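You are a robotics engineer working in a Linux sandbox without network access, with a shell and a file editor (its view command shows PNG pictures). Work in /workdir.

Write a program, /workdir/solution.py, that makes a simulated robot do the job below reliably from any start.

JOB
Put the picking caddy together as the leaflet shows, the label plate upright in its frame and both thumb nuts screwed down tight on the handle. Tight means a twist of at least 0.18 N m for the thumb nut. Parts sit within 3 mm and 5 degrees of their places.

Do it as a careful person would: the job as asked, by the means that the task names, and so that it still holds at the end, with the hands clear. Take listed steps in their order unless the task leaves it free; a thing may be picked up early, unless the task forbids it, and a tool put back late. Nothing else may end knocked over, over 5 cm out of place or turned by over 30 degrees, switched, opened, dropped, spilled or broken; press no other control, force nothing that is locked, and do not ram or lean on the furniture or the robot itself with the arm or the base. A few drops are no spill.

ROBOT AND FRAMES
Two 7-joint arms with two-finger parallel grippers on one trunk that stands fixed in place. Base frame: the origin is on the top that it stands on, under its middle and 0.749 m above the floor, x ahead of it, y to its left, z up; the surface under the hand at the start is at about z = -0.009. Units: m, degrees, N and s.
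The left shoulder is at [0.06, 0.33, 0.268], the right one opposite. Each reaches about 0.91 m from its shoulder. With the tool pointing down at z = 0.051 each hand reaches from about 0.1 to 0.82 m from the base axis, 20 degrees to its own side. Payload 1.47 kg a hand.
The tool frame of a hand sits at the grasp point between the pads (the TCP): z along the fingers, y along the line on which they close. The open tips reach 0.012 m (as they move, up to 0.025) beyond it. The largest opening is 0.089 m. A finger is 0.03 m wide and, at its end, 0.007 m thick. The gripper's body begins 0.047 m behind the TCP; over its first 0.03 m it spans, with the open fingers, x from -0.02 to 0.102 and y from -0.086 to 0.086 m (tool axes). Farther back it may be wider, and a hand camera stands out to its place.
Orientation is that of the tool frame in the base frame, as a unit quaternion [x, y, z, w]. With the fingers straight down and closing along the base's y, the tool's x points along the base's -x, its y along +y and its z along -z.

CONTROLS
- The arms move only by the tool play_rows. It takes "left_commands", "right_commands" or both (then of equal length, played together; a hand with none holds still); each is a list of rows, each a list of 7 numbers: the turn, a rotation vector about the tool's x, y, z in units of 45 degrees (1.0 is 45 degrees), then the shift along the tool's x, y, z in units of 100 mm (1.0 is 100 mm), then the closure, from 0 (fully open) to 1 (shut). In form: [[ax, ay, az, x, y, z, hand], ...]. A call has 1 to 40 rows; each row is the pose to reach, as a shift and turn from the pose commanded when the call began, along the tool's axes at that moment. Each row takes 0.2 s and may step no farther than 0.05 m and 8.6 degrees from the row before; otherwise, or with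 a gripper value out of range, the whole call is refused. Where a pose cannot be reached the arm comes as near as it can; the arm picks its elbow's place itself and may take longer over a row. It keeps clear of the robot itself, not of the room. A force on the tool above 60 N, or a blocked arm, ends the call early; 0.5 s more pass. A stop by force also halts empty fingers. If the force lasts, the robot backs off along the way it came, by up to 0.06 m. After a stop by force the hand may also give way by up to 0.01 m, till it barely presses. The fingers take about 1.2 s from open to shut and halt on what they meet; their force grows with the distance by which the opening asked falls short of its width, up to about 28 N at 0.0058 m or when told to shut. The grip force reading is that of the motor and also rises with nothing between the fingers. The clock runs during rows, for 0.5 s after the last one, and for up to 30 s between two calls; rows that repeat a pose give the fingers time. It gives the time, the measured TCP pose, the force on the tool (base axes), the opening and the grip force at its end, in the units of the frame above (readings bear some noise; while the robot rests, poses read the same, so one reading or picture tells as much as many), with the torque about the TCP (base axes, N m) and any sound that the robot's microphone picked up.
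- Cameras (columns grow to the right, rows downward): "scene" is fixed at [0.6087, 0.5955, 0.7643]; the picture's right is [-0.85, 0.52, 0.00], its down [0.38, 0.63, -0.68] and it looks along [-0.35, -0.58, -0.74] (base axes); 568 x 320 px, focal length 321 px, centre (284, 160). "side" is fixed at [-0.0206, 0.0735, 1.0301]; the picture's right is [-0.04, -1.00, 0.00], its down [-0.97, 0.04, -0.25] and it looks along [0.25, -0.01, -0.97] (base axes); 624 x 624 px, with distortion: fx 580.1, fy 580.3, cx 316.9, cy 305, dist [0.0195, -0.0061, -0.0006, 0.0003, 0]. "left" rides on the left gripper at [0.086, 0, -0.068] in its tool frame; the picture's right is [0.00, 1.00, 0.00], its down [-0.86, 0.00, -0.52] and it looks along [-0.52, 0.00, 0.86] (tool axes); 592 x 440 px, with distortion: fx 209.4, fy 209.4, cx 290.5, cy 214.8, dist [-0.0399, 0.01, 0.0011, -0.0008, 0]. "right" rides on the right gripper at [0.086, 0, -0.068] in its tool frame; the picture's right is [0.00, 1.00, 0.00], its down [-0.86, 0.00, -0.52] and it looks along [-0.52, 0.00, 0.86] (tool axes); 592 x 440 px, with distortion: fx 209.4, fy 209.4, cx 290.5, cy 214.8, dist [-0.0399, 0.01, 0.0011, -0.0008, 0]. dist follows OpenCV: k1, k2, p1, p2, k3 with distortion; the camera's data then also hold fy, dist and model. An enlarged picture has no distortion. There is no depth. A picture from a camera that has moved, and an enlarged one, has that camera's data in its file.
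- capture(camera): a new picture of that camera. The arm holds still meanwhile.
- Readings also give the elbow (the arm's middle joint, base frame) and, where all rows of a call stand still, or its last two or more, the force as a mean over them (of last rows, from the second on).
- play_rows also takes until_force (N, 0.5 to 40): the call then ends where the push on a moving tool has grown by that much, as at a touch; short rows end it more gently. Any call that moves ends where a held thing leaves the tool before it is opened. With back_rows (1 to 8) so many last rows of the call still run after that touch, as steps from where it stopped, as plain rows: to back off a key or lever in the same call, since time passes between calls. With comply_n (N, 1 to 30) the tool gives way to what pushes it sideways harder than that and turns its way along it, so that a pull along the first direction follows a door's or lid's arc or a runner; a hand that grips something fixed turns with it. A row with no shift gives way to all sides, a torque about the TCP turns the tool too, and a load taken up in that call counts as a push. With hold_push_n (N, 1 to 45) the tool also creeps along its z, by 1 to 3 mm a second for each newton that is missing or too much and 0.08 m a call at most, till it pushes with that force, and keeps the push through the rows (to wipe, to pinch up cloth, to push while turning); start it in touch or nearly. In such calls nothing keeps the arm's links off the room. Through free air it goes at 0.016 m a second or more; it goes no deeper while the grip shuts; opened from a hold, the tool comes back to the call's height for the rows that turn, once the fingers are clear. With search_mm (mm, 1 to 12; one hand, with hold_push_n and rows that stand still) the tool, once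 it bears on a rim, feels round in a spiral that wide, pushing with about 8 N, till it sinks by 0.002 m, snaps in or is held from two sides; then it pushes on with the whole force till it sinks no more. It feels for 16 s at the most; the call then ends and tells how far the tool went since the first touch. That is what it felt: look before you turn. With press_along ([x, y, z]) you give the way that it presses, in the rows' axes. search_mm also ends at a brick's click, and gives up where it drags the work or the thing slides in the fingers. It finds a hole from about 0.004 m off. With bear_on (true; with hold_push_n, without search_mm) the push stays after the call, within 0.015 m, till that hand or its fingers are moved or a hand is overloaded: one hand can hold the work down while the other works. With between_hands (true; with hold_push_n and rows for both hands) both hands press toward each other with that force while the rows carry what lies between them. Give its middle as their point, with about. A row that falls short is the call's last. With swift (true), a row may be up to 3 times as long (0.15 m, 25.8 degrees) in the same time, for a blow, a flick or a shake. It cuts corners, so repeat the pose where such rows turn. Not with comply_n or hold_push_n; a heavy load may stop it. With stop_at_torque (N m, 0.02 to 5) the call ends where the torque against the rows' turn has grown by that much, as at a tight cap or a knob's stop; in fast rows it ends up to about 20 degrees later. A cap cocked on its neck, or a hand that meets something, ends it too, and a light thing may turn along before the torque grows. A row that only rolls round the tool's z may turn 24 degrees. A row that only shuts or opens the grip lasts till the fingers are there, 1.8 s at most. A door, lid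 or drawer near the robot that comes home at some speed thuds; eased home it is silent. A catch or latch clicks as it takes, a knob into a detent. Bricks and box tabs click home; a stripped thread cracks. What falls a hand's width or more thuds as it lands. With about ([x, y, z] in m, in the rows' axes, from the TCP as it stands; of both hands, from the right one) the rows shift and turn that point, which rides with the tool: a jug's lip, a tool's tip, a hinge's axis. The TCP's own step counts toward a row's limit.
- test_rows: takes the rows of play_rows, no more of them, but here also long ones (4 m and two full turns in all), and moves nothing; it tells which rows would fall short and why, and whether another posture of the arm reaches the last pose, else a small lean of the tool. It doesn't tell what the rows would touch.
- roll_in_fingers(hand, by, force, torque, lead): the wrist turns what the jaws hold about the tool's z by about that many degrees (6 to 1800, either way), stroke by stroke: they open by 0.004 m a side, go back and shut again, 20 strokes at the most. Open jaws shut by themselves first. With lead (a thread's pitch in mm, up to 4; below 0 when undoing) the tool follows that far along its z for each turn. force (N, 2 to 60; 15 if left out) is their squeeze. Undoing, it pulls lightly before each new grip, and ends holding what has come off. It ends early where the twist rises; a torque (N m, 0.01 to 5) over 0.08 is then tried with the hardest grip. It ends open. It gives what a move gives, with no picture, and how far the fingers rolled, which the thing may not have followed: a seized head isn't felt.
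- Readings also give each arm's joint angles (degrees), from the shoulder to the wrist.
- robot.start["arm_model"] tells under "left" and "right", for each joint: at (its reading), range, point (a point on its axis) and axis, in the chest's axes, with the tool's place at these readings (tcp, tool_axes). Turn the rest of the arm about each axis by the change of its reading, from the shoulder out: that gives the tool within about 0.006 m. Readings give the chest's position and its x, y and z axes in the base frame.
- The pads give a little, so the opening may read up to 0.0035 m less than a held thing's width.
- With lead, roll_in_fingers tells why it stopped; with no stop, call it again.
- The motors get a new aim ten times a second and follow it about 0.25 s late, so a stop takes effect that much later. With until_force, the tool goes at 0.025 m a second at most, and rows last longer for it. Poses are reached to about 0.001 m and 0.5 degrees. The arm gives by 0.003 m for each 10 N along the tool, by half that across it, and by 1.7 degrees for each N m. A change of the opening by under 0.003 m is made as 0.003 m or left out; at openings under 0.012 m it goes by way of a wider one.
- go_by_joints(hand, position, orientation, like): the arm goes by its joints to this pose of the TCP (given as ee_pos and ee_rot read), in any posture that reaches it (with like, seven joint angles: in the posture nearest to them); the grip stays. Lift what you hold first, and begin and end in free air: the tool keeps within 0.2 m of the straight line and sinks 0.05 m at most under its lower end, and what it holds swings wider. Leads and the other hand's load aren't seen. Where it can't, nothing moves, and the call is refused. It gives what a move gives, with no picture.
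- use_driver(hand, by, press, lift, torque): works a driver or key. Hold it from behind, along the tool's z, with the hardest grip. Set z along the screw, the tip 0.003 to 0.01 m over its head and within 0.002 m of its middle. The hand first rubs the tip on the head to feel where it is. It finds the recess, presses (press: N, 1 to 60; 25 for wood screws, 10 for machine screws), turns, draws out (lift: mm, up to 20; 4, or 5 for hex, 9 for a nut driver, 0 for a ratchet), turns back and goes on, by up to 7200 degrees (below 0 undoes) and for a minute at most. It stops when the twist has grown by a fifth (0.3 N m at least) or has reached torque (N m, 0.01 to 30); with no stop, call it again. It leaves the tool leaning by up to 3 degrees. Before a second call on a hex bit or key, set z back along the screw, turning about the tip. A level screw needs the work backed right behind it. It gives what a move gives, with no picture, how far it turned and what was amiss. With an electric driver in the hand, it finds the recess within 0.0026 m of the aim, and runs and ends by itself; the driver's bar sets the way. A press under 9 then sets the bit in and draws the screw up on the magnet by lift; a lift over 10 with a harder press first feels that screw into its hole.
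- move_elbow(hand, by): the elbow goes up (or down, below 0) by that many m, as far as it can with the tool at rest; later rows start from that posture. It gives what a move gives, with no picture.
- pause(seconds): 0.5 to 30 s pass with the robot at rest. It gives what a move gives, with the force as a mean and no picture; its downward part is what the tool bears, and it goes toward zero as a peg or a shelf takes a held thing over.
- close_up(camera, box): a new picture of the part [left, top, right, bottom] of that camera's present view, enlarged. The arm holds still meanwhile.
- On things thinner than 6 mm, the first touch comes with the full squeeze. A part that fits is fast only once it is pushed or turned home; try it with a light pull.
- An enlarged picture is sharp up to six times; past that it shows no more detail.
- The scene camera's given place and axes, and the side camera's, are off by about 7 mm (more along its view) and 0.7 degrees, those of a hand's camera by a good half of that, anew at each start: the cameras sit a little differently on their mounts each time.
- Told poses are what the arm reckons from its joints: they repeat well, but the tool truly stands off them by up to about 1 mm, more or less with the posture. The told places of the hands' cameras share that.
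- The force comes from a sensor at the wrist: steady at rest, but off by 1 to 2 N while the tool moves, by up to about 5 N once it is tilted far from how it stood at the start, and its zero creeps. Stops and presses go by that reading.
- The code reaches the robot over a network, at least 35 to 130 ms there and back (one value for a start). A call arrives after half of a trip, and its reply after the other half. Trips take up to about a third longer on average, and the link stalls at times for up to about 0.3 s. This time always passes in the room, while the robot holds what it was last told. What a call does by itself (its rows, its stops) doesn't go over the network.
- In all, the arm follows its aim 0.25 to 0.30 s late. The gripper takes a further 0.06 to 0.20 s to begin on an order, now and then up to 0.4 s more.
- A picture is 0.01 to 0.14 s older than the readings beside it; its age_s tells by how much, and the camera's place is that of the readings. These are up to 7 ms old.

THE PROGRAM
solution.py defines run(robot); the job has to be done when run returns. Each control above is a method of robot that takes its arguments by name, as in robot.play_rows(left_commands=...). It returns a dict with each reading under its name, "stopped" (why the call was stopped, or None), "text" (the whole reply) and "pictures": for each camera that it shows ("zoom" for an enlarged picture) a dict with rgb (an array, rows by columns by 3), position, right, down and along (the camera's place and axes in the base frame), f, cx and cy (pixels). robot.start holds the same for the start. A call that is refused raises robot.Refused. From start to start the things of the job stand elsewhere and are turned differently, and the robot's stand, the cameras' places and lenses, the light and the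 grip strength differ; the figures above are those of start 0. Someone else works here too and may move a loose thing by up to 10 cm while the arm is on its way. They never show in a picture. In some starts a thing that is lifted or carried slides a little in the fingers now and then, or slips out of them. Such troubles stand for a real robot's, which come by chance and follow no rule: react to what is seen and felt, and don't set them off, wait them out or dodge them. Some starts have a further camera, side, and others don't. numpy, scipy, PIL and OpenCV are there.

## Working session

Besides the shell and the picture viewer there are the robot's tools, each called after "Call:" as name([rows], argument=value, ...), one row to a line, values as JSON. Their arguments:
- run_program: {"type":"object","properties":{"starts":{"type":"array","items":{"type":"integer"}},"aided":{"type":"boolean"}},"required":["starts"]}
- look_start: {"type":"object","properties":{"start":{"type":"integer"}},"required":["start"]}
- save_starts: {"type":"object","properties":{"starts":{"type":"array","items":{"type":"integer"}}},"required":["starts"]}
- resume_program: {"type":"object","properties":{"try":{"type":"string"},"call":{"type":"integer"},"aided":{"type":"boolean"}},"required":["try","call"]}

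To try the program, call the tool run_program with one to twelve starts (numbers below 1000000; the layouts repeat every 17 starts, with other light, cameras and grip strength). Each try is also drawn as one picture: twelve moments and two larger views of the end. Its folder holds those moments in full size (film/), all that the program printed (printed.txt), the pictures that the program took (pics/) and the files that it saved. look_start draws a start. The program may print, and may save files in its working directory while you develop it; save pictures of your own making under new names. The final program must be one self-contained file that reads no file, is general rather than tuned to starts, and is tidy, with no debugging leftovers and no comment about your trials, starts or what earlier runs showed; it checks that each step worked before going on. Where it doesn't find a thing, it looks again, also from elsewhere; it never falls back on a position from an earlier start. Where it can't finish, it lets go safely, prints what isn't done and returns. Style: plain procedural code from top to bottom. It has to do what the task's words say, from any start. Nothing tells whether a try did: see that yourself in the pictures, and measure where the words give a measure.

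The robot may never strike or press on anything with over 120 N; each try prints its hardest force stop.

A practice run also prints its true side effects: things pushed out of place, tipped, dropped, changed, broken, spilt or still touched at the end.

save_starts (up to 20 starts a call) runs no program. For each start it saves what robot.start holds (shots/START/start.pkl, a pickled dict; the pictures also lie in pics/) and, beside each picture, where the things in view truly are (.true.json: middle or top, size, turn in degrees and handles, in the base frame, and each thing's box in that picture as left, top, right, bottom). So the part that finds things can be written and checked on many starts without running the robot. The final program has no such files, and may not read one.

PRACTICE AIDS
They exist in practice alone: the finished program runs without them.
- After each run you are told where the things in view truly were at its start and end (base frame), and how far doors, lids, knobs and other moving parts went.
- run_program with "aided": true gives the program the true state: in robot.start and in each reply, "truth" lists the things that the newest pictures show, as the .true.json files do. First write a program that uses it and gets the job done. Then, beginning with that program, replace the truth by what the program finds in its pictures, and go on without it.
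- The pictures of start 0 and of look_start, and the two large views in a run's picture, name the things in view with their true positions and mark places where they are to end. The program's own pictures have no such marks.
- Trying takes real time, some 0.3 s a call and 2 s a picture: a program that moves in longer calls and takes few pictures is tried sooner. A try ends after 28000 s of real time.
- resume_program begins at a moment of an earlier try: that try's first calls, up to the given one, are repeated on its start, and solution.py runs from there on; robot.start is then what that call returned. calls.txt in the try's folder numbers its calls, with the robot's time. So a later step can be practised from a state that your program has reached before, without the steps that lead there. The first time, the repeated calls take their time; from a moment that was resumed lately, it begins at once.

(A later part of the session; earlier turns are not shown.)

```bash
cd /workdir && cat src/27_find.py src/28_fallen.py src/30_motion.py
```

```text
# ---------------------------------------------------------------- finding things

def likeness(colour, rgb):
    """How well pixels go with the name of a colour, from 0 to 1."""
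    r, g, b = np.moveaxis(rgb + 4, -1, 0)
    most = np.maximum(np.maximum(r, g), b)
    grey = np.minimum(np.minimum(r, g), b) / most
    first, second = {"green": (g / r - 1.2, g / b - 1.0), "dark": (grey - 0.5, 1 - most / 115),
                     "light": (grey - 0.62, most / 80 - 1), "yellow": (0.25 - np.abs(g / r - 0.93), 0.7 - grey),
                     "orange": (0.8 - g / r, 0.6 - grey)}[colour]
    return np.clip(0.5 + 5 * np.minimum(first, second), 0, 1)


def traits(image, colour):
    """For each pixel the direction of its edge (as a doubled angle) and its likeness to a colour."""
    dx, dy = np.gradient(image, axis=(0, 1))
    xx, xy, yy = (np.einsum("ijk,ijk->ij", a, b) for a, b in ((dx, dx), (dx, dy), (dy, dy)))
    size = xx + yy + (3 + 0.05 * image[..., 1]) ** 2
    return np.dstack([(xx - yy) / size, 2 * xy / size, likeness(colour, image)])


def plan_view(views, grid, colour):
    """The traits that the views agree on in a level plane."""
    total, weights = 0, 0.3
    for view in views:
        steep = -unit(grid[::4, ::4] - view.pose[:3, 3])[..., 2]
        weight = in_sight(view, grid[::4, ::4], STAND, 4 * MM) * np.clip(2.5 * steep - 1.2, 0, 1)
        if weight.any():
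            weight = cv2.resize(weight, grid.shape[1::-1])[..., None]
            total = total + weight * traits(sample(view.image, project(view, grid)), colour)
            weights = weights + weight
    return cv2.GaussianBlur((0 * grid + total / weights).astype(np.float32), (0, 0), 0.8)


def colour_share(shape, pose, views, boxes):
    spots = placed(pose, shape.spots)
    found = [sample(view.image, project(view, spots))[in_sight(view, spots, boxes)] for view in views]
    return likeness(shape.colour, np.concatenate(found)).sum() / (sum(map(len, found)) + 1)


def find(shape, views, low, high, table, boxes, count=1, taken=()):
    """The best poses of a shape between two corners of the table."""
    cell, level = 2 * MM, table + shape.foot + shape.level
    edges = shape.edges[(np.abs(shape.edges[:, 2] - shape.level) < 2 * MM) & (np.abs(shape.edges[:, 5]) < 0.1)]
    rim = int(np.hypot(*shape.edges[:, :2].T).max() / cell) + 2
    axes = [np.arange(a - rim * cell, b + rim * cell, cell) for a, b in zip(low, high)]
    grid = np.stack(np.meshgrid(*axes, [level], indexing="ij"), -1)[:, :, 0]
    plan = plan_view(views, grid, shape.colour)
    scores = np.full(np.array(plan.shape[:2]) - 2 * rim, -9.0)
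    yaws = np.zeros_like(scores)
    for yaw in np.arange(0, shape.period, 130 / rim):
        pattern = np.zeros((2 * rim + 1, 2 * rim + 1, 3), np.float32)
        (i, j), (k, m) = (np.round(placed(turn(z=yaw), points)[:, :2] / cell + rim).astype(int).T
                          for points in (edges[:, :3], shape.spots))
        x, y, _ = placed(turn(z=yaw), edges[:, 3:6]).T
        np.add.at(pattern, (i, j), np.c_[y * y - x * x, -2 * x * y, 0 * x] / len(i))
        np.add.at(pattern, (k, m, 2), 0.3 / len(k))
        score = cv2.matchTemplate(plan, pattern, cv2.TM_CCORR)
        yaws[score > scores] = yaw
        scores = np.maximum(scores, score)
    found = []
    for _ in range(count + len(taken) + 3):
        i, j = np.unravel_index(np.argmax(scores), scores.shape)
        first = scores[i, j]  # DEBUG
        cv2.circle(scores, (int(j), int(i)), 10, -9, -1)
        pose = shift(*grid[i + rim, j + rim, :2], table + shape.foot) @ turn(z=yaws[i, j])
        pose, support = fit(shape.edges, pose, views, leeway(8, 8, 4, 0, 0, 5), boxes, (8, 5, 3, 1.5, 0.8))
        share = colour_share(shape, pose, views, boxes)
        CANDIDATES.append((pose, first, support, share))  # DEBUG
        if support > 0.35 and share > 0.5:
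            found.append((support * share, pose))
    best = []
    for _, pose in sorted(found, key=lambda entry: -entry[0]):
        if all(apart(pose, other)[0] > 20 * MM for other in best + list(taken)):
            best.append(pose)
    return best[:count]
CANDIDATES = []  # DEBUG


def clues(view, colour, boxes):
    """An enlarged picture's traits, and as a fourth layer the depth to which nothing known hides things."""
    pixels = np.stack(np.meshgrid(*(np.arange(1.5, size, 4) for size in view.rgb.shape[1::-1])), -1)
    points = placed(view.pose, np.insert((pixels - view.centre) / view.focal, 2, 1, -1))
    depth = free_sight(view, points.reshape(-1, 3), boxes, 2 * MM).reshape(points.shape[:2]).astype(np.float32)
    return traits(view.image, colour), cv2.resize(depth, view.rgb.shape[1::-1], interpolation=cv2.INTER_NEAREST)


def rate(shape, poses, views, layers):
    """Score many poses of a shape by the edges and the colour that the views have there."""
    edges = shape.edges[::len(shape.edges) // 45]
    samples = np.vstack([edges, np.c_[shape.spots, np.tile(np.r_[X, Z, -Z, 0], (len(shape.spots), 1))]]).T.astype(np.float32)
    total = count = 0
    for view, layer in zip(views, layers):
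        local = (inv(view.pose) @ poses)[:, :3].astype(np.float32).swapaxes(0, 1)
        x, y, z = local[..., :3] @ samples[:3] + local[..., 3:]
        dx, dy, dz = local[..., :3] @ samples[3:6]
        dx, dy = dx - x * dz / z, dy - y * dz / z
        length = np.sqrt(dx * dx + dy * dy + 0.01)
        dx, dy = dx / length, dy / length
        eye = -(local[..., :3] * local[..., 3:]).sum(0)
        facing = np.maximum(*(eye @ face - (samples[:3] * face).sum(0) for face in (samples[6:9], samples[9:12]))) > 0
        u, v = (offset * float(view.focal[0]) / z + float(centre)
                for offset, centre in zip((x - samples[12] * dy, y + samples[12] * dx), view.centre))
        cosine, sine, colour, depth = cv2.split(cv2.remap(layer, u, v, cv2.INTER_NEAREST))
        value = cosine * (dx * dx - dy * dy) - 2 * sine * dx * dy
        value[:, len(edges):] = colour[:, len(edges):]
        seen = facing & (z < depth + 4 * MM)
        total, count = total + value * seen, count + seen.astype(np.float32)
    edge, colour = (total[:, part].sum(1) / (count[:, part] + 0.15 * len(views)).sum(1)
                    for part in (slice(len(edges)), slice(len(edges), None)))
    return (edge + 0.1) * (colour + 0.2)


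def middle(shape):
    return shift(*(shape.edges[:, :3].min(0) + shape.edges[:, :3].max(0)) / 2)


def scatter(places, turns):
    poses = np.tile(np.eye(4), (len(places), 1, 1))
    poses[:, :3, 3], poses[:, :3, :3] = places, turns.as_matrix()
    return poses


def find_fallen(shape, views, point, spread, boxes, taken):
    """Likely poses of a shape that lies any way round near a point on the table: many guesses, improved by chance."""
    chance, centre, count = np.random.default_rng(0), middle(shape), 90000
    hull = placed(inv(centre), shape.edges[::5, :3]).T
    strides = 8 * MM / np.r_[1, 1, 1, np.sqrt((hull ** 2).sum(0) - hull ** 2).max(1)]

    def lowest(poses):
        return (poses[:, 2, :3] @ hull).min(1) + poses[:, 2, 3] - point[2]

    angles = chance.uniform(0, 360, (count, 3))
    angles[:count // 2, 1:] = chance.choice([(90, 0), (90, 0), (0, 0)], count // 2)
    poses = scatter(point + chance.uniform(-spread, spread, (count, 3)), Rotation.from_euler("ZXY", angles, degrees=True))
    poses[:, 2, 3] += 0.08 * chance.random(count) ** 4 - lowest(poses)
    found = [clues(view, shape.colour, boxes) for view in views]
    for blur, kept, rounds in ((4, 20000, 12), (3, 5000, 40), (1.5, 1200, 80)):
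        layers = [np.dstack([cv2.GaussianBlur(layer, (0, 0), blur) * np.float32([blur, blur, 2]) / 2, depth]) for layer, depth in found]
        scores = np.concatenate([rate(shape, part @ inv(centre), views, layers) for part in np.array_split(poses, 10)])
        for pose in taken:
            scores[np.linalg.norm((poses - pose @ centre)[:, :3, 3], axis=1) < 15 * MM] = 0
        best = np.argsort(-scores)[:kept]
        poses, scores = poses[best], scores[best]
        for _ in range(rounds):
            steps = chance.normal(0, strides, (kept, 6)) * (chance.random((kept, 6)) < 0.5) * chance.uniform(0.1, blur / 3, (kept, 1))
            others = poses @ scatter(steps[:, :3], Rotation.from_rotvec(steps[:, 3:]))
            others[:, 2, 3] -= np.minimum(lowest(others), 0)
            ratings = rate(shape, others @ inv(centre), views, layers)
            poses[ratings > scores] = others[ratings > scores]
            scores = np.maximum(scores, ratings)
    likely = []
    for k in np.argsort(-scores):
        pose = poses[k]
        if all(apart(pose, other)[0] > 8 * MM or np.abs(np.diag(inv(pose) @ other)).min() < 0.95 for other in likely):
            likely.append(pose)
            CANDIDATES.append(scores[k])  # DEBUG
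        if len(likely) == 12:
            break
    return [pose @ inv(centre) for pose in likely]


# ---------------------------------------------------------------- moving the arms

def tool(job, hand):
    """The measured pose of a hand."""
    pose = shift(*job.reading[hand + "_ee_pos"])
    pose[:3, :3] = Rotation.from_quat(job.reading[hand + "_ee_rot"]).as_matrix()
    return pose


def as_rows(job, hand, poses):
    """Rows for a path, with turns that run on past half a circle."""
    rows, angles = [], np.zeros(3)
    for pose in poses:
        step = inv(job.aim[hand]) @ pose
        angles = min(twist(step), twist(step) - 360 * unit(twist(step)), key=lambda way: np.linalg.norm(way - angles))
        rows.append(np.r_[angles / 45, step[:3, 3] * 10, 1 - job.opening[hand] / WIDEST].tolist())
    return {hand + "_commands": rows}


def subdivide(start, path, stride):
    """Cut a path into rows that the robot takes."""
    poses = []
    for end in path:
        distance, angle = apart(start, end)
        count = int(max(distance / stride, angle / 7.5)) + 1
        for part in np.arange(1, count + 1) / count:
            poses.append(shift(*(end - start)[:3, 3] * part) @ start @ turn(*twist(inv(start) @ end) * part))
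        start = end
    return poses


def take_reading(job, hand, reading):
    """Keep a reading, and track what the hand holds."""
    job.reading, thing = reading, job.held
    if thing and thing.hand == hand:
        thing.pose = tool(job, hand) @ inv(thing.grasp.pose)
        if reading[hand + "_width"] < 0.3 * thing.grasp.width:
            job.held, thing.hand, thing.lost = None, None, True
            raise Setback("it slipped out of the fingers")


def play(job, hand, poses, **options):
    """Play poses as rows and keep track of the commanded pose. Gives the reason for a stop, or None."""
    for first in range(0, len(poses), 38):
        rows = poses[first:first + 38]
        reading = job.reading = job.robot.play_rows(**as_rows(job, hand, rows), **options)
        error = inv(rows[-1]) @ tool(job, hand)
        distance, angle = apart(error, np.eye(4))
        if reading["stopped"] and "as much as was asked" not in reading["stopped"] and "it sank" not in reading["stopped"] or not reading["stopped"] and (distance > 3 * MM or angle > 1): print("   play", (reading["stopped"] or "")[:190], round(distance * 1e3, 1), round(angle, 1), reading[hand + "_force"], reading[hand + "_width"], [l for l in reading["text"].split("\n") if "sound" in l or "heard" in l])  # DEBUG
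        near = not reading["stopped"] and distance < 2 * MM and apart(job.aim[hand], rows[-1])[0] < 0.1
        job.aim[hand] = (rows[-1] @ shift(*error[:3, 3] * (0.4 if near else 1))
                         @ turn(*twist(error) * (0.3 if angle < 1 else 1)))
        take_reading(job, hand, reading)
        if reading["stopped"] or distance > 10 * MM or angle > 4:
            return reading["stopped"] or "the arm fell short"
    return None


def follow(job, hand, path, stride=0.035, **options):
    """Go along a path that should be free."""
    stop = play(job, hand, subdivide(job.aim[hand], path, stride) + [path[-1]], **options)
    if stop:
        raise Setback(stop)


def grip(job, hand, opening):
    job.opening[hand] = opening
    play(job, hand, [job.aim[hand]] * 4)


def to_polar(hand, pose):
    """Radius and bearing from the shoulder, height, spin against the bearing, and lean."""
    x, y = pose[:2, 3] - SHOULDER[hand]
    axis = np.cross([0, 0, -1], pose[:3, 2])
    lean = unit(axis) * np.degrees(np.arctan2(np.linalg.norm(axis), -pose[2, 2]))
    bearing = np.degrees(np.arctan2(y, x))
    spin = (heading(turn(*-lean) @ pose @ DOWN) - bearing) % 360
    return np.array([np.hypot(x, y), bearing, pose[2, 3], spin, lean[0], lean[1]])


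def from_polar(hand, polar):
    radius, bearing, height, spin, *lean = polar
    x, y = SHOULDER[hand] + radius * turn(z=bearing)[:2, 0]
    return shift(x, y, height) @ turn(*lean) @ turn(z=spin + bearing) @ DOWN


def arc(hand, start, end, via=()):
    """A path round the shoulder, by way of some points, on which the wrist stays within its range."""
    stops = np.linspace(to_polar(hand, start), to_polar(hand, end), len(via) + 2)
    for stop, point in zip(stops[1:], via):
        stop[:2] = to_polar(hand, shift(*point) @ DOWN)[:2]
    path = []
    for a, step in zip(stops, np.diff(stops, axis=0)):
        count = int(max(abs(step[1]) / 20, abs(step[1] + step[3]) / 50, np.hypot(*step[4:]) / 30)) + 1
        path += [from_polar(hand, a + step * k / count) for k in range(1, count + 1)]
    return path


def parked(hand):
    return from_polar(hand, [0.38, 70 * SIDE[hand], 0.32, 180, 0, 0])
```

```bash
cd /workdir && cat src/40_plan.py
```

```text
# ---------------------------------------------------------------- planning the ways

def raised(pose, height):
    return shift(z=height) @ pose


def obstacles(job, *ignored):
    things = [thing for thing in job.things if not thing.lost and all(thing is not other for other in ignored)]
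    return job.fixtures + [part for thing in things for part in moved(thing.pose, thing.shape.boxes)]


def hand_now(job, hand):
    return moved(tool(job, hand), hand_boxes(job.reading[hand + "_width"]))


def surroundings(job, hand, *ignored):
    """The obstacles and the other hand."""
    return obstacles(job, *ignored) + hand_now(job, OTHER[hand])


def clearance(boxes, others, enough=0.05):
    """The gap that two sets of boxes leave at least."""
    (a, half_a), (b, half_b) = (map(np.array, zip(*group)) for group in (boxes, others))
    between = (a[:, None] - b)[..., :3, 3]
    spans = [np.einsum("nij,nj->ni", np.abs(pose[:, :3, :3]), half) for pose, half in ((a, half_a), (b, half_b))]
    i, j = np.nonzero((np.abs(between) - spans[0][:, None] - spans[1]).max(-1) < enough)
    axes_a, axes_b = a[i, :3, :3], b[j, :3, :3]
    across = np.cross(axes_a[..., None], axes_b[..., None, :], axis=1).reshape(-1, 3, 9)
    axes = unit(np.concatenate([axes_a, axes_b, across + 1e-9], -1).swapaxes(1, 2))
    gaps = (np.abs(axes @ between[i, j, :, None]) - np.abs(axes @ axes_a) @ half_a[i, :, None]
            - np.abs(axes @ axes_b) @ half_b[j, :, None])
    return gaps.max(1).min(initial=enough)


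def detours(job, hand, start, end):
    """Lists of points by which to carry a thing round the open tub rather than across it, best first."""
    x, y, _ = placed(inv(job.tub.pose), end[:3, 3])
    around = placed(job.tub.pose, [(0.125, y, 0), (0.125, 0.17, 0), (x, 0.17, 0), (-0.125, 0.17, 0),
                                   (-0.125, y, 0), (-0.125, -0.17, 0), (x, -0.17, 0), (0.125, -0.17, 0)])
    options = [around[np.array([k + 3 * way, k + way, k])[-count:] % 8]
               for k, (way, count) in product((0, 2, 4, 6), [(1, 1), (1, 2), (-1, 2), (1, 3), (-1, 3)])]

    def cost(via):
        stops = np.array([pose[:3, 3] for pose in [start] + arc(hand, start, end, via)])
        points = placed(inv(job.tub.pose), np.linspace(stops[:-1], stops[1:], 20, axis=1).reshape(-1, 3))[:, :2]
        return np.hypot(*np.diff(points, axis=0).T) @ (1 + 6 * np.all(np.abs(points[1:]) < [0.1, 0.14], 1))

    direct = cost(())
    return [via for via in sorted(options, key=cost)[:2] if cost(via) < direct - 0.05]


def gap_along(path, boxes, room, enough):
    return min(clearance(moved(pose, boxes), room, enough) for pose in [path[0]] + subdivide(path[0], path[1:], 0.015))


def climb(hand, pose, height, boxes, room):
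    """Two poses by which a hand rises: straight at first, and once clear away from the columns and the end of its reach."""
    away = min((pose[:2, 3] - column for column in SHOULDER.values()), key=np.linalg.norm)
    inward, rise = SHOULDER[hand] - pose[:2, 3], max(height - pose[2, 3], 0)
    aside = (unit(away) * max(0.18 - np.linalg.norm(away), 0)
             + unit(inward) * max(np.linalg.norm(inward) + 0.46 * height - 0.76, 0))
    top = shift(*aside, rise) @ pose
    bends = [raised(pose, lift) for lift in np.arange(15 * MM, rise, 15 * MM) if aside.any()]
    return [next((bend for bend in bends if gap_along([bend, top], boxes, room, 6 * MM) > 5 * MM), raised(pose, rise)), top]


def routes(job, hand, start, end, body, load, room, vias=()):
    """Paths up, round the shoulder and down on which a hand's body and its load stay clear of the room."""
    tight = []
    for via, height in product([*vias, ()], (0.13, 0.17, 0.21, 0.27, 0.37)):
        up, down = (climb(hand, pose, job.table + height, body + load, room) for pose in (start, end))
        across = arc(hand, up[1], down[1], via)
        gap = gap_along(up[1:] + across, body + load, room, 12 * MM)
        if gap > 1 * MM and gap_along([end] + down, body, room, 1 * MM) > 0:
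            stops = [start] + up + across + [down[0], end]
            path = [b for a, b in zip(stops, stops[1:-1]) if not np.allclose(a, b, atol=1e-4)] + [end]
            if gap < 12 * MM:
                tight.insert(0, path)
            else:
                yield path
    yield from tight


def in_reach(job, hand, path):
    try:
        text = job.robot.test_rows(**as_rows(job, hand, path))["text"]
    except job.robot.Refused:
        return False
    if "every row is in reach" not in text: note("reach", hand, len(path), text[:260].replace("\n", " "))  # DEBUG
    return "every row is in reach" in text


def way_to(job, hand, end):
    """A free path for a hand that its arm can follow, or None."""
    held = job.held if job.held and job.held.hand == hand else None
    load = moved(inv(held.grasp.pose), held.shape.boxes) if held else []
    vias = detours(job, hand, job.aim[hand], end) if held and held.kind not in ("partition", "handle") else []
    paths = routes(job, hand, job.aim[hand], end, hand_boxes(job.reading[hand + "_width"]), load,
                   surroundings(job, hand, held), vias)
    return next((path for path in paths if in_reach(job, hand, path)), None)


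def travel(job, hand, end):
    path = way_to(job, hand, end)
    if path is None:
        raise Setback("there is no free way")
    follow(job, hand, path)


def park(job, hand):
    if hand not in job.parked:
        travel(job, hand, parked(hand))
        job.reading = job.robot.move_elbow(hand=hand, by=0.2)
        job.aim[hand] = tool(job, hand)
        job.parked.add(hand)


def take_turn(job, hand, opening):
    """Clear the way for an empty hand, and set its fingers in free air."""
    if not job.held:
        park(job, OTHER[hand])
    job.parked.discard(hand)
    if job.opening[hand] != opening:
        if job.aim[hand][2, 3] < job.table + 0.12:
            follow(job, hand, climb(hand, job.aim[hand], job.table + 0.13, hand_boxes(job.opening[hand]), obstacles(job)))
        grip(job, hand, opening)


def strain(hand, pose):
    """How awkward a pose is for an arm."""
    points = placed(pose, [(0, 0, -0.25), (0, 0, 0), MOUNT[:3, 3]])
    radius, bearing, _, spin = to_polar(hand, pose @ shift(z=-0.25))[:4]
    crowding = 0.22 - np.hypot(*(points[:, :2] - SHOULDER[OTHER[hand]]).T).min()
    return ((max(0.27 - radius, radius - 0.6, 0) / 0.055) ** 2 + (max(crowding, 0) / 0.04) ** 2
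            + ((spin - 180) / 135) ** 6 + (max(abs(bearing - 20 * SIDE[hand]) - 90, 0) / 12) ** 2)


# ---------------------------------------------------------------- choosing grasps

def grasps(shape):
    """Tool poses that hold a shape, in its frame. A pitched finger's leading corner goes as deep as the bite."""
    for place, yaw, pitch in product(shape.holds, (0, 180), (0, 8, -8, 18, -18, 30, -30, 42, -42, 52, -52)):
        if pitch == 0 or place.bite > 10 * MM:
            corner = 15 * MM * np.sign(pitch)
            pose = (place.anchor @ turn(z=yaw) @ shift(corner * min(abs(pitch) / 45 - 1, 0), 0, place.bite)
                    @ turn(y=pitch) @ shift(corner, 0, -tip_reach(place.width)))
            yield altered(place, pose=pose, cost=place.cost + abs(pitch) / 8)


def poised(thing, grasp, gap=20 * MM):
    """The tool pose from which the fingers go straight into a grasp."""
    return thing.pose @ grasp.pose @ shift(z=-grasp.bite - gap)


def cramp(pose, opening, room):
    """A cost for the lack of room round a hand."""
    gap = clearance(moved(pose, hand_boxes(opening)), room, 5 * MM)
    return (5 * MM - gap) / (2 * MM) if gap > 1 * MM else np.inf


def pick_options(job, thing):
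    """The costs, hands and grasps with which a thing can be taken or is held."""
    options = [(0.0, thing.hand, thing.grasp)] if thing.hand else []
    for hand in set(HANDS) - {thing.hand}:
        room = surroundings(job, hand, thing) if thing.hand else obstacles(job, thing)
        for grasp in grasps(thing.shape):
            pose = thing.pose @ grasp.pose
            cost = grasp.cost + strain(hand, pose) + 0.3 * (hand in job.parked) + 3 * (1 + pose[2, 2]) ** 2
            if pose[2, 2] < 0.2 and cost < 20:
                options.append((cost + cramp(pose, grasp.opening, room), hand, grasp))
    return sorted((option for option in options if option[0] < 20), key=lambda option: option[:2])


def turned(thing, pose):
    """The poses in which a thing looks the same."""
    return [pose @ turn(z=yaw) for yaw in range(0, 360, thing.shape.period)]


def setting_costs(hand, grasp, goals, room):
    """The costs and poses of those goals at which a hand can set a thing."""
    costs = [(strain(hand, goal @ grasp.pose), goal) for goal in goals if (goal @ grasp.pose)[2, 2] < -0.6]
    return [(cost + cramp(goal @ grasp.pose, grasp.opening, room), goal) for cost, goal in costs if cost < 15]


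def seating_costs(job, thing, seat, hand, grasp, room):
    """The same for its seat. That needs a grasp from the top, and for a nut one along its axis."""
    from_top = grasp.pose[2, 2] < (-0.99 if thing.kind == "nut" else -0.7)
    return setting_costs(hand, grasp, turned(thing, job.tub.pose @ seat) if from_top else [], room)


def free_places(job, thing, room):
    """Poses on the table, between the arms, in which a thing can be set down."""
    poses = [shift(x, y, job.table) @ turn(z=yaw) for x in np.arange(0.26, 0.5, 0.04)
             for y in np.arange(-0.48, 0.5, 0.04) for yaw in range(0, thing.shape.period, 90)]
    around = [(centre, half) for centre, half in room if centre[2, 3] > job.table]
    poses = [pose for pose in poses if clearance(moved(pose, thing.shape.boxes), around) > 40 * MM]
    poses.sort(key=lambda pose: apart(pose, thing.pose)[0] + 1.5 * abs(pose[1, 3]))
    return [goal for pose in poses[:2] for goal in turned(thing, pose)]


def meeting_costs(job, hand, grasp, onward, room):
    """The costs and poses at which a hand can hold a thing out for the other to take with one of the onward grasps."""
    body = moved(grasp.pose, hand_boxes(grasp.opening))
    cost, second = next(((cost, other) for cost, other in onward if cramp(other.pose, other.opening, body) < 1), (0, None))
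    options = []
    for y, yaw, lean in product((-0.2, 0, 0.2), (-35, 0, 35), (0, -40)) if second else ():
        a, b = grasp.pose[:3, 2], second.pose[:3, 2]
        pose = np.eye(4)
        pose[:3, :3] = Rotation.align_vectors([SIDE[hand] * Y, -Z], [b - a, a + b - 0.01 * grasp.pose[:3, 0]])[0].as_matrix()
        pose = shift(0.36, y, 0.21) @ turn(z=yaw) @ turn(y=lean) @ pose @ shift(*-grasp.anchor[:3, 3])
        over_tub = max(0.22 - abs(y - job.tub.pose[1, 3]), 0) / 0.1
        options.append((cost + over_tub + (abs(yaw) - lean) / 70 + strain(OTHER[hand], pose @ second.pose)
                        + cramp(pose @ second.pose, second.opening, room) + strain(hand, pose @ grasp.pose)
                        + cramp(pose @ grasp.pose, grasp.opening, room), pose))
    return [(cost, pose, second) for cost, pose in sorted(options, key=lambda option: option[0])[:4]]


def carry_options(job, thing, seat):
    """The ways to get a thing on: to its seat, to a better place on the table, or to the other hand."""
    room, options, onward = obstacles(job, thing), [], {}
    for hand in HANDS:
        costs = [(grasp.cost + min([cost for cost, _ in seating_costs(job, thing, seat, hand, grasp, room)] + [9]), grasp)
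                 for grasp in grasps(thing.shape)]
        onward[hand] = sorted(costs, key=lambda option: option[0])[:60]
    least = min(onward[hand][0][0] for hand in HANDS)
    places = [] if thing.shape.foot else free_places(job, thing, room)
    for cost, hand, grasp in pick_options(job, thing)[:50]:
        ends = [("table", extra + least + 5, goal, None) for extra, goal in setting_costs(hand, grasp, places, room)]
        if thing.measured:
            ends += [("seat", *end, None) for end in seating_costs(job, thing, seat, hand, grasp, room)]
        if thing.kind != "nut":
            ends += [("hand", extra + 10, *rest) for extra, *rest in meeting_costs(job, hand, grasp, onward[OTHER[hand]], room)]
        for purpose, extra, goal, second in ends:
            repeats = sum(np.allclose(goal @ grasp.pose, pose, atol=0.02) for pose in thing.tried)
            options.append(SimpleNamespace(cost=cost + extra + repeats * (1 if purpose == "seat" else 5),
                                           hand=hand, grasp=grasp, goal=goal, purpose=purpose, second=second))
    return sorted((option for option in options if option.cost < 45), key=lambda option: option.cost)


def plan_carry(job, thing, seat):
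    """The best of the ways to get a thing on that the arm can follow, or None."""
    ways, room = {}, obstacles(job, thing)
    for plan in carry_options(job, thing, seat)[:400]:
        hand, grasp = plan.hand, plan.grasp
        start, key = thing.pose @ grasp.pose, (hand, id(grasp))
        if key not in ways and hand != thing.hand:
            take_turn(job, hand, grasp.opening)
            way = way_to(job, hand, poised(thing, grasp))
            ways[key] = way + [start] if way and in_reach(job, hand, way + [start]) else None
        if ways.get(key, []) is not None:
            load = moved(inv(grasp.pose), thing.shape.boxes)
            onward = islice(routes(job, hand, start, plan.goal @ grasp.pose, hand_boxes(grasp.width), load, room), 3)
            if thing.hand == OTHER[hand] or any(in_reach(job, hand, ways.get(key, []) + path) for path in onward):
                thing.tried.append(plan.goal @ grasp.pose)
                print(" plan", thing.kind, hand, "%s%.1f" % (plan.purpose, plan.cost), to_polar(hand, start).round(2), to_polar(hand, plan.goal @ grasp.pose).round(2), len(ways), grasp.width, (grasp.anchor[:3, 3] * 1e3).round())  # DEBUG
                return plan
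    return None
```

```bash
cd /workdir && cat src/50_look.py
```

```text
# ---------------------------------------------------------------- looking

def snapshot(job, hand, part=None):
    if part is None:
        picture = job.robot.capture(camera=hand)["pictures"][hand]
    else:
        picture = job.robot.close_up(camera=hand, box=part)["pictures"]["zoom"]
    view = make_view(picture, tool(job, hand), job.reading[hand + "_width"], job.correction[hand]); view.call = note("view"); return view  # DEBUG
    return make_view(picture, tool(job, hand), job.reading[hand + "_width"], job.correction[hand])


def close_views(job, hand, points, width=200):
    """Enlarged pictures, each of so many pixels of the hand camera's view, that cover the points."""
    lens, pose, views = job.lens[hand], tool(job, hand), []
    points = placed(lens.tool @ inv(pose), points)
    pixels = project(lens, points[in_sight(lens, points)])
    size, full = np.array([width, width * 3 // 4]), np.array(lens.rgb.shape[1::-1])
    while len(pixels) > 3 and len(views) < 4:
        covered = pixels[max(np.all(np.abs(pixels[:, None] - np.vstack([pixels, pixels.mean(0)])) < 0.45 * size, -1).T, key=sum)]
        corner = np.clip((covered.min(0) + covered.max(0) - size) / 2, 0, full - size).astype(int)
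        views.append(snapshot(job, hand, np.r_[corner, corner + size].tolist()))
        pixels = pixels[np.any((pixels < corner) | (pixels > corner + size), 1)]
    return views


def camera_over(x, y, z, yaw, pitch):
    """The tool pose that brings a hand camera to a place."""
    return shift(x, y, z) @ turn(z=yaw) @ DOWN @ turn(y=pitch) @ shift(*-MOUNT[:3, 3])


def survey(job, hand, height):
    """Pictures of a hand's side of the table from high up, with the camera turned many ways."""
    take_turn(job, hand, WIDEST)
    views = []
    for x, y, yaw, pitch in [(0.25, 0.62, 200, 10), (0.33, 0.50, 110, 15), (0.38, 0.42, 50, 15),
                             (0.42, 0.36, 180, 20), (0.40, 0.28, 290, 20), (0.32, 0.16, 270, 25),
                             (0.27, 0.12, 200, 0), (0.30, 0.07, 120, 20), (0.33, 0.05, 20, 15)]:
        path = way_to(job, hand, camera_over(x, y * SIDE[hand], height, yaw * SIDE[hand], pitch))
        if path:
            follow(job, hand, path)
            views.append(snapshot(job, hand))
    return views


def find_things(job, views):
    """List the things of the job. Those that the views don't show are marked as lost."""
    job.things, middle = [], np.zeros(2)
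    for kind, count, low, high in [("tub", 1, (0.12, -0.5), (0.5, 0.5)), ("leaflet", 1, (0.1, -0.5), (0.5, 0.5)),
                                   ("divider", 4, (-0.1, 0.13), (0.2, 0.48)), ("label", 1, (-0.18, 0.14), (0.1, 0.4)),
                                   ("partition", 1, (-0.05, -0.42), (0.25, -0.15)),
                                   ("handle", 1, (-0.35, -0.58), (0.42, 0.3)), ("nut", 2, (-0.35, -0.58), (0.42, 0.3))]:
        poses = find(SHAPES[kind], views, middle + low, middle + high, job.table, obstacles(job), count)
        for k in range(count):
            pose = poses[k] if k < len(poses) else shift(*middle + np.add(low, high) / 2)
            job.things.append(SimpleNamespace(kind=kind, shape=SHAPES[kind], pose=pose, lost=k >= len(poses),
                                              hand=None, seated=False, tight=False, measured=True, tried=[]))
            print("found", kind, pose[:3, 3].round(4), round(heading(pose), 1), "LOST" * (k >= len(poses)))  # DEBUG
        middle = job.things[0].pose[:2, 3]
    job.tub = job.things[0]
    if job.tub.pose[0, 0] < 0:
        job.tub.pose = job.tub.pose @ turn(z=180)


def take_stock(job):
    """Calibrate both hand cameras, and find the things, the table's height and the plates' stands."""
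    views = []
    for hand in HANDS:
        own = survey(job, hand, 0.40)
        job.correction[hand] = calibrate(own)
        for view in own:
            view.pose = view.pose @ job.correction[hand]
        job.lens[hand] = own[0]
        views += own
    find_things(job, views)
    if any(thing.lost for thing in job.things):
        find_things(job, views + survey(job, "right", 0.37) + survey(job, "left", 0.37))
    if job.tub.lost:
        raise Setback("the tub is not to be seen")
    found = [thing for thing in job.things if not thing.lost]
    job.table = np.median([thing.pose[2, 3] - thing.shape.foot for thing in found]) - 0.3 * MM
    job.fixtures += moved(shift(z=job.table), [box(-999, 999, -999, 999, -99, -2)])
    print("table", round(job.table, 4), np.round([(t.pose[2, 3] - t.shape.foot - job.table) * 1e3 for t in found], 1))  # DEBUG
    for thing in found:
        thing.pose[2, 3] = job.table + thing.shape.foot
        if thing.shape.foot:
            length, width = {"partition": (25, 20), "divider": (30, 24), "label": (19, 19)}[thing.kind]
            job.fixtures += moved(thing.pose, [box(-length, length, s * 3, s * width, -5, 15) for s in (-1, 1)])


def best_fit(job, thing, views, play, pivot=np.eye(4), tries=8):
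    """Fit a thing from several starts within its play. Tells whether the views bear it out, and if so keeps its pose."""
    boxes = obstacles(job, thing) + [part for hand in HANDS for part in hand_now(job, hand)[:-2] if hand == thing.hand]
    guesses = [np.zeros(6), *np.random.default_rng(0).uniform(-play, play, (tries - 1, 6))]
    pose, support = max((fit(thing.shape.edges, thing.pose, views, play, boxes, pivot=pivot, guess=guess)
                         for guess in guesses), key=lambda result: result[1])
    share = colour_share(thing.shape, pose, views, boxes) if views else 0
    print("  refit", thing.kind, "held" if thing.hand else "", len(views), ((inv(thing.pose @ pivot) @ pose @ pivot)[:3, 3] * 1e3).round(1), twist(inv(thing.pose @ pivot) @ pose @ pivot).round(1), round(support, 2), round(share, 2))  # DEBUG
    note("refit", thing.kind, thing.hand, [view.call for view in views], thing.pose, pose, job.tub.pose, boxes, play, pivot)  # DEBUG
    if support > 0.27 and share > 0.4:
        thing.pose = pose
    return thing.pose is pose


def look_at(job, hand, *things):
    return [view for thing in things for view in close_views(job, hand, placed(thing.pose, thing.shape.edges[:, :3]))]


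def look_twice(job, hand, *things):
    """Close pictures from where a hand is and, for the depth, from a step to its side."""
    views, here, body = look_at(job, hand, *things), job.aim[hand], hand_boxes(job.opening[hand])
    room = surroundings(job, hand)
    for y, z in product((0.05, -0.05, 0.025, -0.025), (-0.015, -0.04)):
        there = here @ shift(0, y, z)
        if gap_along([here, there], body, room, 3 * MM) > 2 * MM and in_reach(job, hand, [there]):
            follow(job, hand, [there], 0.02)
            views += look_at(job, hand, *things)
            follow(job, hand, [here], 0.02)
            break
    return views


def viewpoints(hand, eye, point):
    """Tool poses from which a hand's camera sees a point from a place, the easiest first."""
    options = []
    for yaw, pitch in product(range(0, 360, 30), (-20, 0, 20, 40)):
        pose = camera_over(*eye, yaw, pitch)
        x, y, z = placed(inv(pose @ MOUNT), point)
        options.append((strain(hand, pose) + (x / z / 0.5) ** 2 + ((y / z + 0.3) / 0.3) ** 2 + abs(pitch) / 40, pose))
    return [pose for cost, pose in sorted(options, key=lambda option: option[0])[:4] if cost < 10]


def look_round(job, point, spread, height):
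    """Pictures of what lies round a point, from above and from several sides."""
    points = point + spread * np.array(list(product((-1, 0, 1), (-1, 0, 1), [0])))
    eyes = [point + height * np.r_[0.35 * turn(z=angle)[:2, 0], 1] for angle in (45, 135, 225, 315)]
    views = []
    for hand in sorted(HANDS, key=lambda hand: abs(np.hypot(*point[:2] - SHOULDER[hand]) - 0.4) + 0.05 * (hand in job.parked)):
        missed = []
        for eye in eyes:
            take_turn(job, hand, WIDEST)
            path = next(filter(None, (way_to(job, hand, pose) for pose in viewpoints(hand, eye, point))), None)
            if path:
                follow(job, hand, path)
                views += close_views(job, hand, points, int(np.clip(750 * spread / height, 150, 400)))
            else:
                missed.append(eye)
        eyes = missed
    return views


def ranked(shape, poses, views, boxes):
    """Fit some poses freely. Gives their merits and the fitted poses, best first."""
    fits = [fit(shape.edges, pose, views, leeway(5, 5, 5, 8, 8, 8), boxes, pivot=middle(shape)) for pose in poses]
    return sorted(((support * colour_share(shape, pose, views, boxes), pose) for pose, support in fits), key=lambda entry: -entry[0])


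def search(job, thing):
    """Find a thing that has fallen or was moved: first near its last place, then farther round."""
    shape, boxes, found = thing.shape, obstacles(job, thing), []
    centre = middle(shape)
    taken = [other.pose for other in job.things if other.kind == thing.kind and not other.lost]
    last = np.r_[(thing.pose @ centre)[:2, 3], job.table]
    tiles = [np.array([x, y, job.table]) for x, y in product((0.15, 0.45), np.arange(-0.75, 0.8, 0.25))]
    for point in [last] + sorted(tiles, key=lambda tile: np.linalg.norm(tile - last))[:8]:
        views = look_round(job, point, 0.17, 0.32)
        likely = ranked(shape, find_fallen(shape, views, point, 0.18, boxes, taken), views, boxes) if views else []
        note("search", thing.kind, [view.call for view in views], point, job.table, boxes, job.tub.pose, taken, likely)  # DEBUG
        print("  search", point.round(2), len(views), [round(m, 2) for m, _ in likely[:3]])  # DEBUG
        for merit, pose in likely[:1]:
            if merit > 0.25:
                views = look_round(job, (pose @ centre)[:3, 3], 0.8 * shape.edges[:, 0].max(), 0.26) or views
                flips = [pose @ centre @ turn(y=angle) @ inv(centre) for angle in (0, 90, 180, 270)]
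                found += ranked(shape, flips, views, boxes)
                note("verify", thing.kind, [view.call for view in views], boxes, found[-4:])  # DEBUG
                print("  verify", (found[-4][1] @ centre)[:3, 3].round(3), found[-4][1][2, :3].round(2), len(views), [round(m, 2) for m, _ in found[-4:-2]])  # DEBUG
        if any(merit > 0.42 for merit, _ in found):
            break
    merit, pose = max(found, key=lambda entry: entry[0], default=(0, None))
    if merit < 0.25:
        raise Setback("it is nowhere to be seen")
    thing.pose, thing.lost, thing.measured = pose, False, True
```

```bash
cd /workdir && cat src/90_run.py; cat x2.py; cat tab.py; cat ed.py
```

```text
# ---------------------------------------------------------------- taking and setting

def spy(job, hand, thing, what):  # DEBUG
    if not job.robot.start.get("truth"): return  # DEBUG
    reply = job.robot.close_up(camera=hand, box=[150, 150, 430, 360] if thing.kind in ("divider", "label") else [230, 200, 350, 290] if thing.kind == "nut" else [70, 30, 510, 360])  # DEBUG
    names = {'partition': 'long partition', 'divider': 'short divider', 'label': 'label plate', 'handle': 'carry handle', 'nut': 'thumb nut'}  # DEBUG
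    mid = placed(thing.pose, [0, 0, {'partition': 0.0335, 'label': 0.025, 'nut': 0.008}.get(thing.kind, 0.032)])  # DEBUG
    for t in sorted([t for t in reply.get("truth") or [] if t["name"] == names[thing.kind]], key=lambda t: np.linalg.norm(t["centre"] - mid))[:1]:  # DEBUG
        print("  spy", what, (tool(job, hand)[:3, :3].T @ (t["centre"] - mid) * 1e3).round(1), "tilt", t["tilt"], "in tub", (placed(inv(job.tub.pose), t["centre"]) * 1e3).round(1))  # DEBUG


def let_go(job, hand, grasp):
    """Open the fingers and draw them back."""
    if job.held and job.held.hand == hand:
        job.held.hand = job.held = None
    grip(job, hand, grasp.opening)
    follow(job, hand, [job.aim[hand] @ shift(z=-grasp.bite - 20 * MM)], 0.015)


def take(job, thing, hand, grasp):
    """Take a thing from where it rests, or from the other hand."""
    travel(job, hand, poised(thing, grasp))
    lean = 0 if np.abs(thing.pose[2, :3]).max() > 0.9999 else 3
    play = leeway(3, 3, 1 + lean / 2, lean, lean, 20 if thing.kind == "nut" else 3)
    pivot = inv(thing.pose) @ shift(*(thing.pose @ grasp.anchor)[:3, 3])
    if not best_fit(job, thing, look_twice(job, hand, thing), play, pivot):
        raise Setback("it is not where it was")
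    target = thing.pose @ grasp.pose
    follow(job, hand, [poised(thing, grasp, 10 * MM), target], until_force=6)
    grip(job, hand, 0)
    error = inv(tool(job, hand)) @ target
    print("  gripped", job.reading[hand + "_width"], job.reading[hand + "_force"], (error[:3, 3] * 1e3).round(1))  # DEBUG
    if abs(job.reading[hand + "_width"] - grasp.width) > min(0.4 * grasp.width, 4 * MM):
        let_go(job, hand, grasp)
        raise Setback("the fingers did not get it")
    giver = (thing.hand, thing.grasp) if thing.hand else None
    job.held, thing.hand = thing, hand
    thing.grasp = altered(grasp, pose=grasp.pose @ inv(shift(error[0, 3], 0, error[2, 3]) @ turn(y=twist(error)[1])))
    if giver:
        let_go(job, *giver)


def check_hold(job, thing, views, play, tries=8):
    """See how a thing sits in the fingers now. Tells whether the views show that."""
    seen = best_fit(job, thing, views, play, thing.grasp.anchor @ shift(z=8 * MM), tries)
    thing.grasp = altered(thing.grasp, pose=inv(thing.pose) @ tool(job, thing.hand))
    return seen


def hold_out(job, thing, goal, second):
    """Hold a thing out to the other hand, which comes up to look at it."""
    other = OTHER[thing.hand]
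    travel(job, thing.hand, goal @ thing.grasp.pose)
    take_turn(job, other, second.opening)
    travel(job, other, poised(thing, second, 60 * MM))
    thing.measured = check_hold(job, thing, look_twice(job, other, thing), leeway(10, 1, 10, 1, 18, 1), 60)


def lower(job, thing, goal, entry, force):
    """Lower a held thing till it bears, gently at its guides and at the end. Gives its height over the goal."""
    target, rows = goal @ thing.grasp.pose, [job.aim[thing.hand]]
    for height, stride in ((entry + 10 * MM, 5), (entry - 5 * MM, 1.5), (10 * MM, 5), (-4 * MM, 1.5)):
        if height < rows[-1][2, 3] - target[2, 3]:
            rows += subdivide(rows[-1], [raised(target, height)], stride * MM)
    play(job, thing.hand, rows[1:], until_force=force)
    print("  down", ((inv(goal) @ thing.pose)[:3, 3] * 1e3).round(1), job.reading[thing.hand + "_force"], job.reading[thing.hand + "_ft_torque"])  # DEBUG
    return thing.pose[2, 3] - goal[2, 3]


def set_down(job, thing, goal):
    hand = thing.hand
    travel(job, hand, raised(goal @ thing.grasp.pose, 25 * MM))
    lower(job, thing, goal, 0, 4)
    let_go(job, hand, thing.grasp)
    thing.pose, thing.measured = goal, True


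def feel_in(job, thing, goal):
    """Feel round for the way in. Gives the thing's height over the goal."""
    hand = thing.hand
    play(job, hand, [job.aim[hand]] * 10, hold_push_n=8, search_mm=4, press_along=(-job.aim[hand][2, :3]).tolist())
    print("  feel", ((inv(goal) @ thing.pose)[:3, 3] * 1e3).round(1), job.reading[hand + "_force"])  # DEBUG
    return thing.pose[2, 3] - goal[2, 3]


def insert(job, thing, seat):
    """Bring a held thing over its seat, take a close look, and lower it in."""
    hand, shape = thing.hand, thing.shape
    hover = raised(job.tub.pose @ seat @ thing.grasp.pose, shape.entry + 25 * MM)
    play = {"handle": leeway(0, 0, 12, 2, 3, 0.5), "nut": leeway(0, 1, 9)}.get(thing.kind, leeway(0, 1, 0))
    travel(job, hand, hover)
    for _ in range(2):
        best_fit(job, job.tub, look_at(job, hand, job.tub), leeway(2, 2, 0, 0, 0, 0.5), tries=4)
        check_hold(job, thing, look_at(job, hand, thing), play)
        spy(job, hand, thing, "hover")  # DEBUG
        goal = job.tub.pose @ seat
        if lower(job, thing, goal, shape.entry, 7) < shape.slack or feel_in(job, thing, goal) < shape.slack:
            return
        spy(job, hand, thing, "stuck")  # DEBUG
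        follow(job, hand, [raised(job.aim[hand], hover[2, 3] - job.aim[hand][2, 3])], 0.005)
    thing.measured = False
    raise Setback("it does not go in")


def screw_down(job, nut):
    """Turn a nut that is held on its stud till it is tight."""
    hand = nut.hand
    for _ in range(5):
        job.reading = job.robot.roll_in_fingers(hand=hand, by=1080, force=20, torque=0.26, lead=1.0)
        job.aim[hand] = tool(job, hand)
        print("  roll", [l for l in job.reading["text"].split("\n") if not l.startswith(("left", "right", "chest", "clock"))])  # DEBUG
        if job.reading["stopped"]:
            break
    nut.tight = "torque asked for" in (job.reading["stopped"] or "")


# ---------------------------------------------------------------- the job

def offset(job, thing, seat):
    """How far a thing is from its seat, sideways and in height."""
    x, y, z = np.abs(placed(inv(job.tub.pose @ seat), thing.pose[:3, 3]))
    return max(x, y), z


def is_seated(job, thing, seat):
    upright = min(apart(thing.pose, pose)[1] for pose in turned(thing, job.tub.pose @ seat)) < 4
    return not thing.hand and max(offset(job, thing, seat)) < 2.8 * MM and (thing.tight if thing.kind == "nut" else upright)


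def advance(job, thing, seat):
    """Take one step toward getting a thing into its seat."""
    plan = plan_carry(job, thing, seat)
    if plan is None:
        raise Setback("no hand can take it")
    hand = plan.hand
    if hand != thing.hand:
        take(job, thing, hand, plan.grasp)
    park(job, OTHER[hand])
    if plan.purpose == "hand":
        hold_out(job, thing, plan.goal, plan.second)
    elif plan.purpose == "table":
        set_down(job, thing, plan.goal)
    else:
        seat = inv(job.tub.pose) @ plan.goal
        aside, height = offset(job, thing, seat)
        if thing.kind == "nut" and aside < 4 * MM and height < thing.shape.slack:
            screw_down(job, thing)
        else:
            insert(job, thing, seat)
        let_go(job, hand, thing.grasp)
        thing.pose = job.tub.pose @ seat
        play = {"nut": leeway(2, 2, 8, 0, 0, 22), "handle": leeway(2, 2, 6, 0, 1, 1)}.get(thing.kind, leeway(1, 2, 5, 0, 0, 2))
        if not best_fit(job, thing, look_twice(job, hand, thing), play, tries=16):
            raise Setback("it is not in its place")
        spy(job, hand, thing, "in")  # DEBUG


def install(job, thing, seat):
    """Get a thing into its seat, whatever befalls it on the way. Tells whether it is there."""
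    for _ in range(14):
        try:
            if thing.lost:
                search(job, thing)
            else:
                advance(job, thing, seat)
            if is_seated(job, thing, seat):
                print("DONE", thing.kind)  # DEBUG
                thing.pose, thing.seated = job.tub.pose @ seat, True
                return True
        except (Setback, job.robot.Refused) as setback:
            print("SETBACK", thing.kind, setback)  # DEBUG
            if "nowhere" in str(setback): break  # DEBUG
            thing.lost = thing.hand is None
    return False


def begin(robot):
    job = SimpleNamespace(robot=robot, reading=robot.start, opening=dict.fromkeys(HANDS, WIDEST), parked=set(),
                          correction=dict.fromkeys(HANDS, np.eye(4)), lens={}, things=[], fixtures=list(STAND),
                          table=-5 * MM, held=None)
    np.set_printoptions(suppress=True, linewidth=200, legacy="1.25")  # DEBUG
    job.aim = {hand: tool(job, hand) for hand in HANDS}
    for hand in HANDS:
        up = raised(job.aim[hand], max(0.32 - job.aim[hand][2, 3], 0))
        follow(job, hand, [up, up @ turn(z=job.reading[hand + "_joint angles"][6] * SIDE[hand] / 3)])
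        park(job, hand)
    take_stock(job)
    return job


def run(robot):
    job = begin(robot)
    for kind, seat in SEATS:
        thing = min((thing for thing in job.things if thing.kind == kind and not thing.seated), key=lambda thing: thing.pose[1, 3])
        if not install(job, thing, seat):
            print("FAILED", kind)
            return
    for hand in HANDS:
        park(job, hand)
    print("ALL DONE")


# dev only: let go of each thing once on its way, to practise finding and picking up
def run(robot):
    global play
    job = begin(robot); plain = play
    rng = np.random.default_rng(int(abs(robot.start["left_ee_pos"][0]) * 1e5) + SEED); state = SimpleNamespace(thing=None, rows=None)
    def play(job, hand, poses, **options):
        t = job.held
        if t is state.thing and t is not None and t.hand == hand and len(poses) > 6:
            k = int(rng.integers(2, 5)) if rng.random() < EARLY else int(rng.integers(5, len(poses)))
            state.thing = None; rows = (poses + poses[-1:] * 3)[:min(k + 2, 38)]; cmd = as_rows(job, hand, rows)
            for r in cmd[hand + "_commands"][-3:]: r[6] = 1 - (t.grasp.width + 0.012) / WIDEST
            job.reading = job.robot.play_rows(**cmd); job.aim[hand] = tool(job, hand); print("   DROP", k, len(poses))
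            plain(job, hand, [job.aim[hand]] * 4); poses = poses[k + 1:]
        return plain(job, hand, poses, **options)
    done = 0
    for kind, seat in SEATS:
        thing = min((thing for thing in job.things if thing.kind == kind and not thing.seated), key=lambda thing: thing.pose[1, 3])
        state.thing = thing if rng.random() < CHANCE[kind] else None
        if install(job, thing, seat): done += 1
        else:
            print("FAILED", kind); thing.seated = True
            if thing.hand or kind in ("partition", "handle"): break
    print("END", done)
SEED = 0; EARLY = 0.7; CHANCE = dict(partition=0.5, divider=0.6, label=1, handle=1, nut=1)
import sys,re,glob
for d in sorted(glob.glob('runs/%s*'%sys.argv[1]),key=lambda d:int(d.split('start')[1])):
    rows=['']
    for l in open(d+'/log.txt'):
        l=re.sub(r' +',' ',l.strip()).replace('[ ','[').replace(' ]',']'); l=re.sub(r'-?0\.(?=[ \]])','0',l); p=l.split(); B=re.findall(r'\[.*?\]',l)
        if len(p)<2 or p[1] in ('found','marks','table','gripped') and 'LOST' not in l: continue
        if p[1]=='plan': rows.append('%s %s %s %s'%(p[0],p[2][:4],p[3][0],p[4]))
        elif p[1]=='spy': rows[-1]+=' %s%s'%(p[2][0],B[1])+(' t'+p[p.index('tilt')+1] if p[p.index('tilt')+1]!='0' else '')
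        elif p[1]=='down': rows[-1]+=' down '+B[1].split()[-1][:-1]
        elif p[1]=='feel': rows[-1]+=' FEEL'+B[1]
        elif p[1]=='refit': rows[-1]+=' %s%s%s'%('T' if p[2]=='tub' else 'H' if 'held' in l else 'R',B[1],p[-2][1:])+('/'+p[-1] if float(p[-1])<.55 else '')
        elif p[1]=='roll': rows[-1]+=' r'+re.search(r'rolled: ([-\d]+)',l).group(1)+('!' if 'stopped' in l else '')
        elif p[1]=='DONE': rows[-1]+=' OK'
        elif 'left the tool' in l: rows[-1]+=' |%s SLIP row %s|'%(p[0],p[p.index('row')+1] if 'row' in p else '?')
        elif 'slipped out' in l: rows[-1]+=' |out|'
        else: rows[-1]+=' |'+l.replace('SETBACK ','')[:100]+'|'
    print('==',d,'done',sum(r.count(' OK') for r in rows),'steps',len(rows)-1)
    for r in rows:
        if r and re.search(sys.argv[2],r.replace('ALL DONE|','')+' ') and not (r.count('|')==2 and 'ALL DONE' in r and sys.argv[2]=='\\|'): print(r[:int(sys.argv[3]) if len(sys.argv)>3 else 420])
def sub(p,old,new,count=1):
    p='/workdir/src/'+p if '/' not in p else p
    s=open(p).read(); assert s.count(old)>=1,('missing',p,old[:60]); assert count!=1 or s.count(old)==1,('many',p,old[:60]); open(p,'w').write(s.replace(old,new))
def fn(p,name,new):
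    import re
    p='/workdir/src/'+p; s=open(p).read(); a=s.index('def %s('%name); m=re.search(r'\n\n\n(?=\S)',s[a:]); b=a+m.start() if m else len(s.rstrip('\n'))
    if new.strip(): open(p,'w').write(s[:a]+new.strip('\n')+s[b:])
    else: open(p,'w').write(s[:a-3]+s[b:])
```

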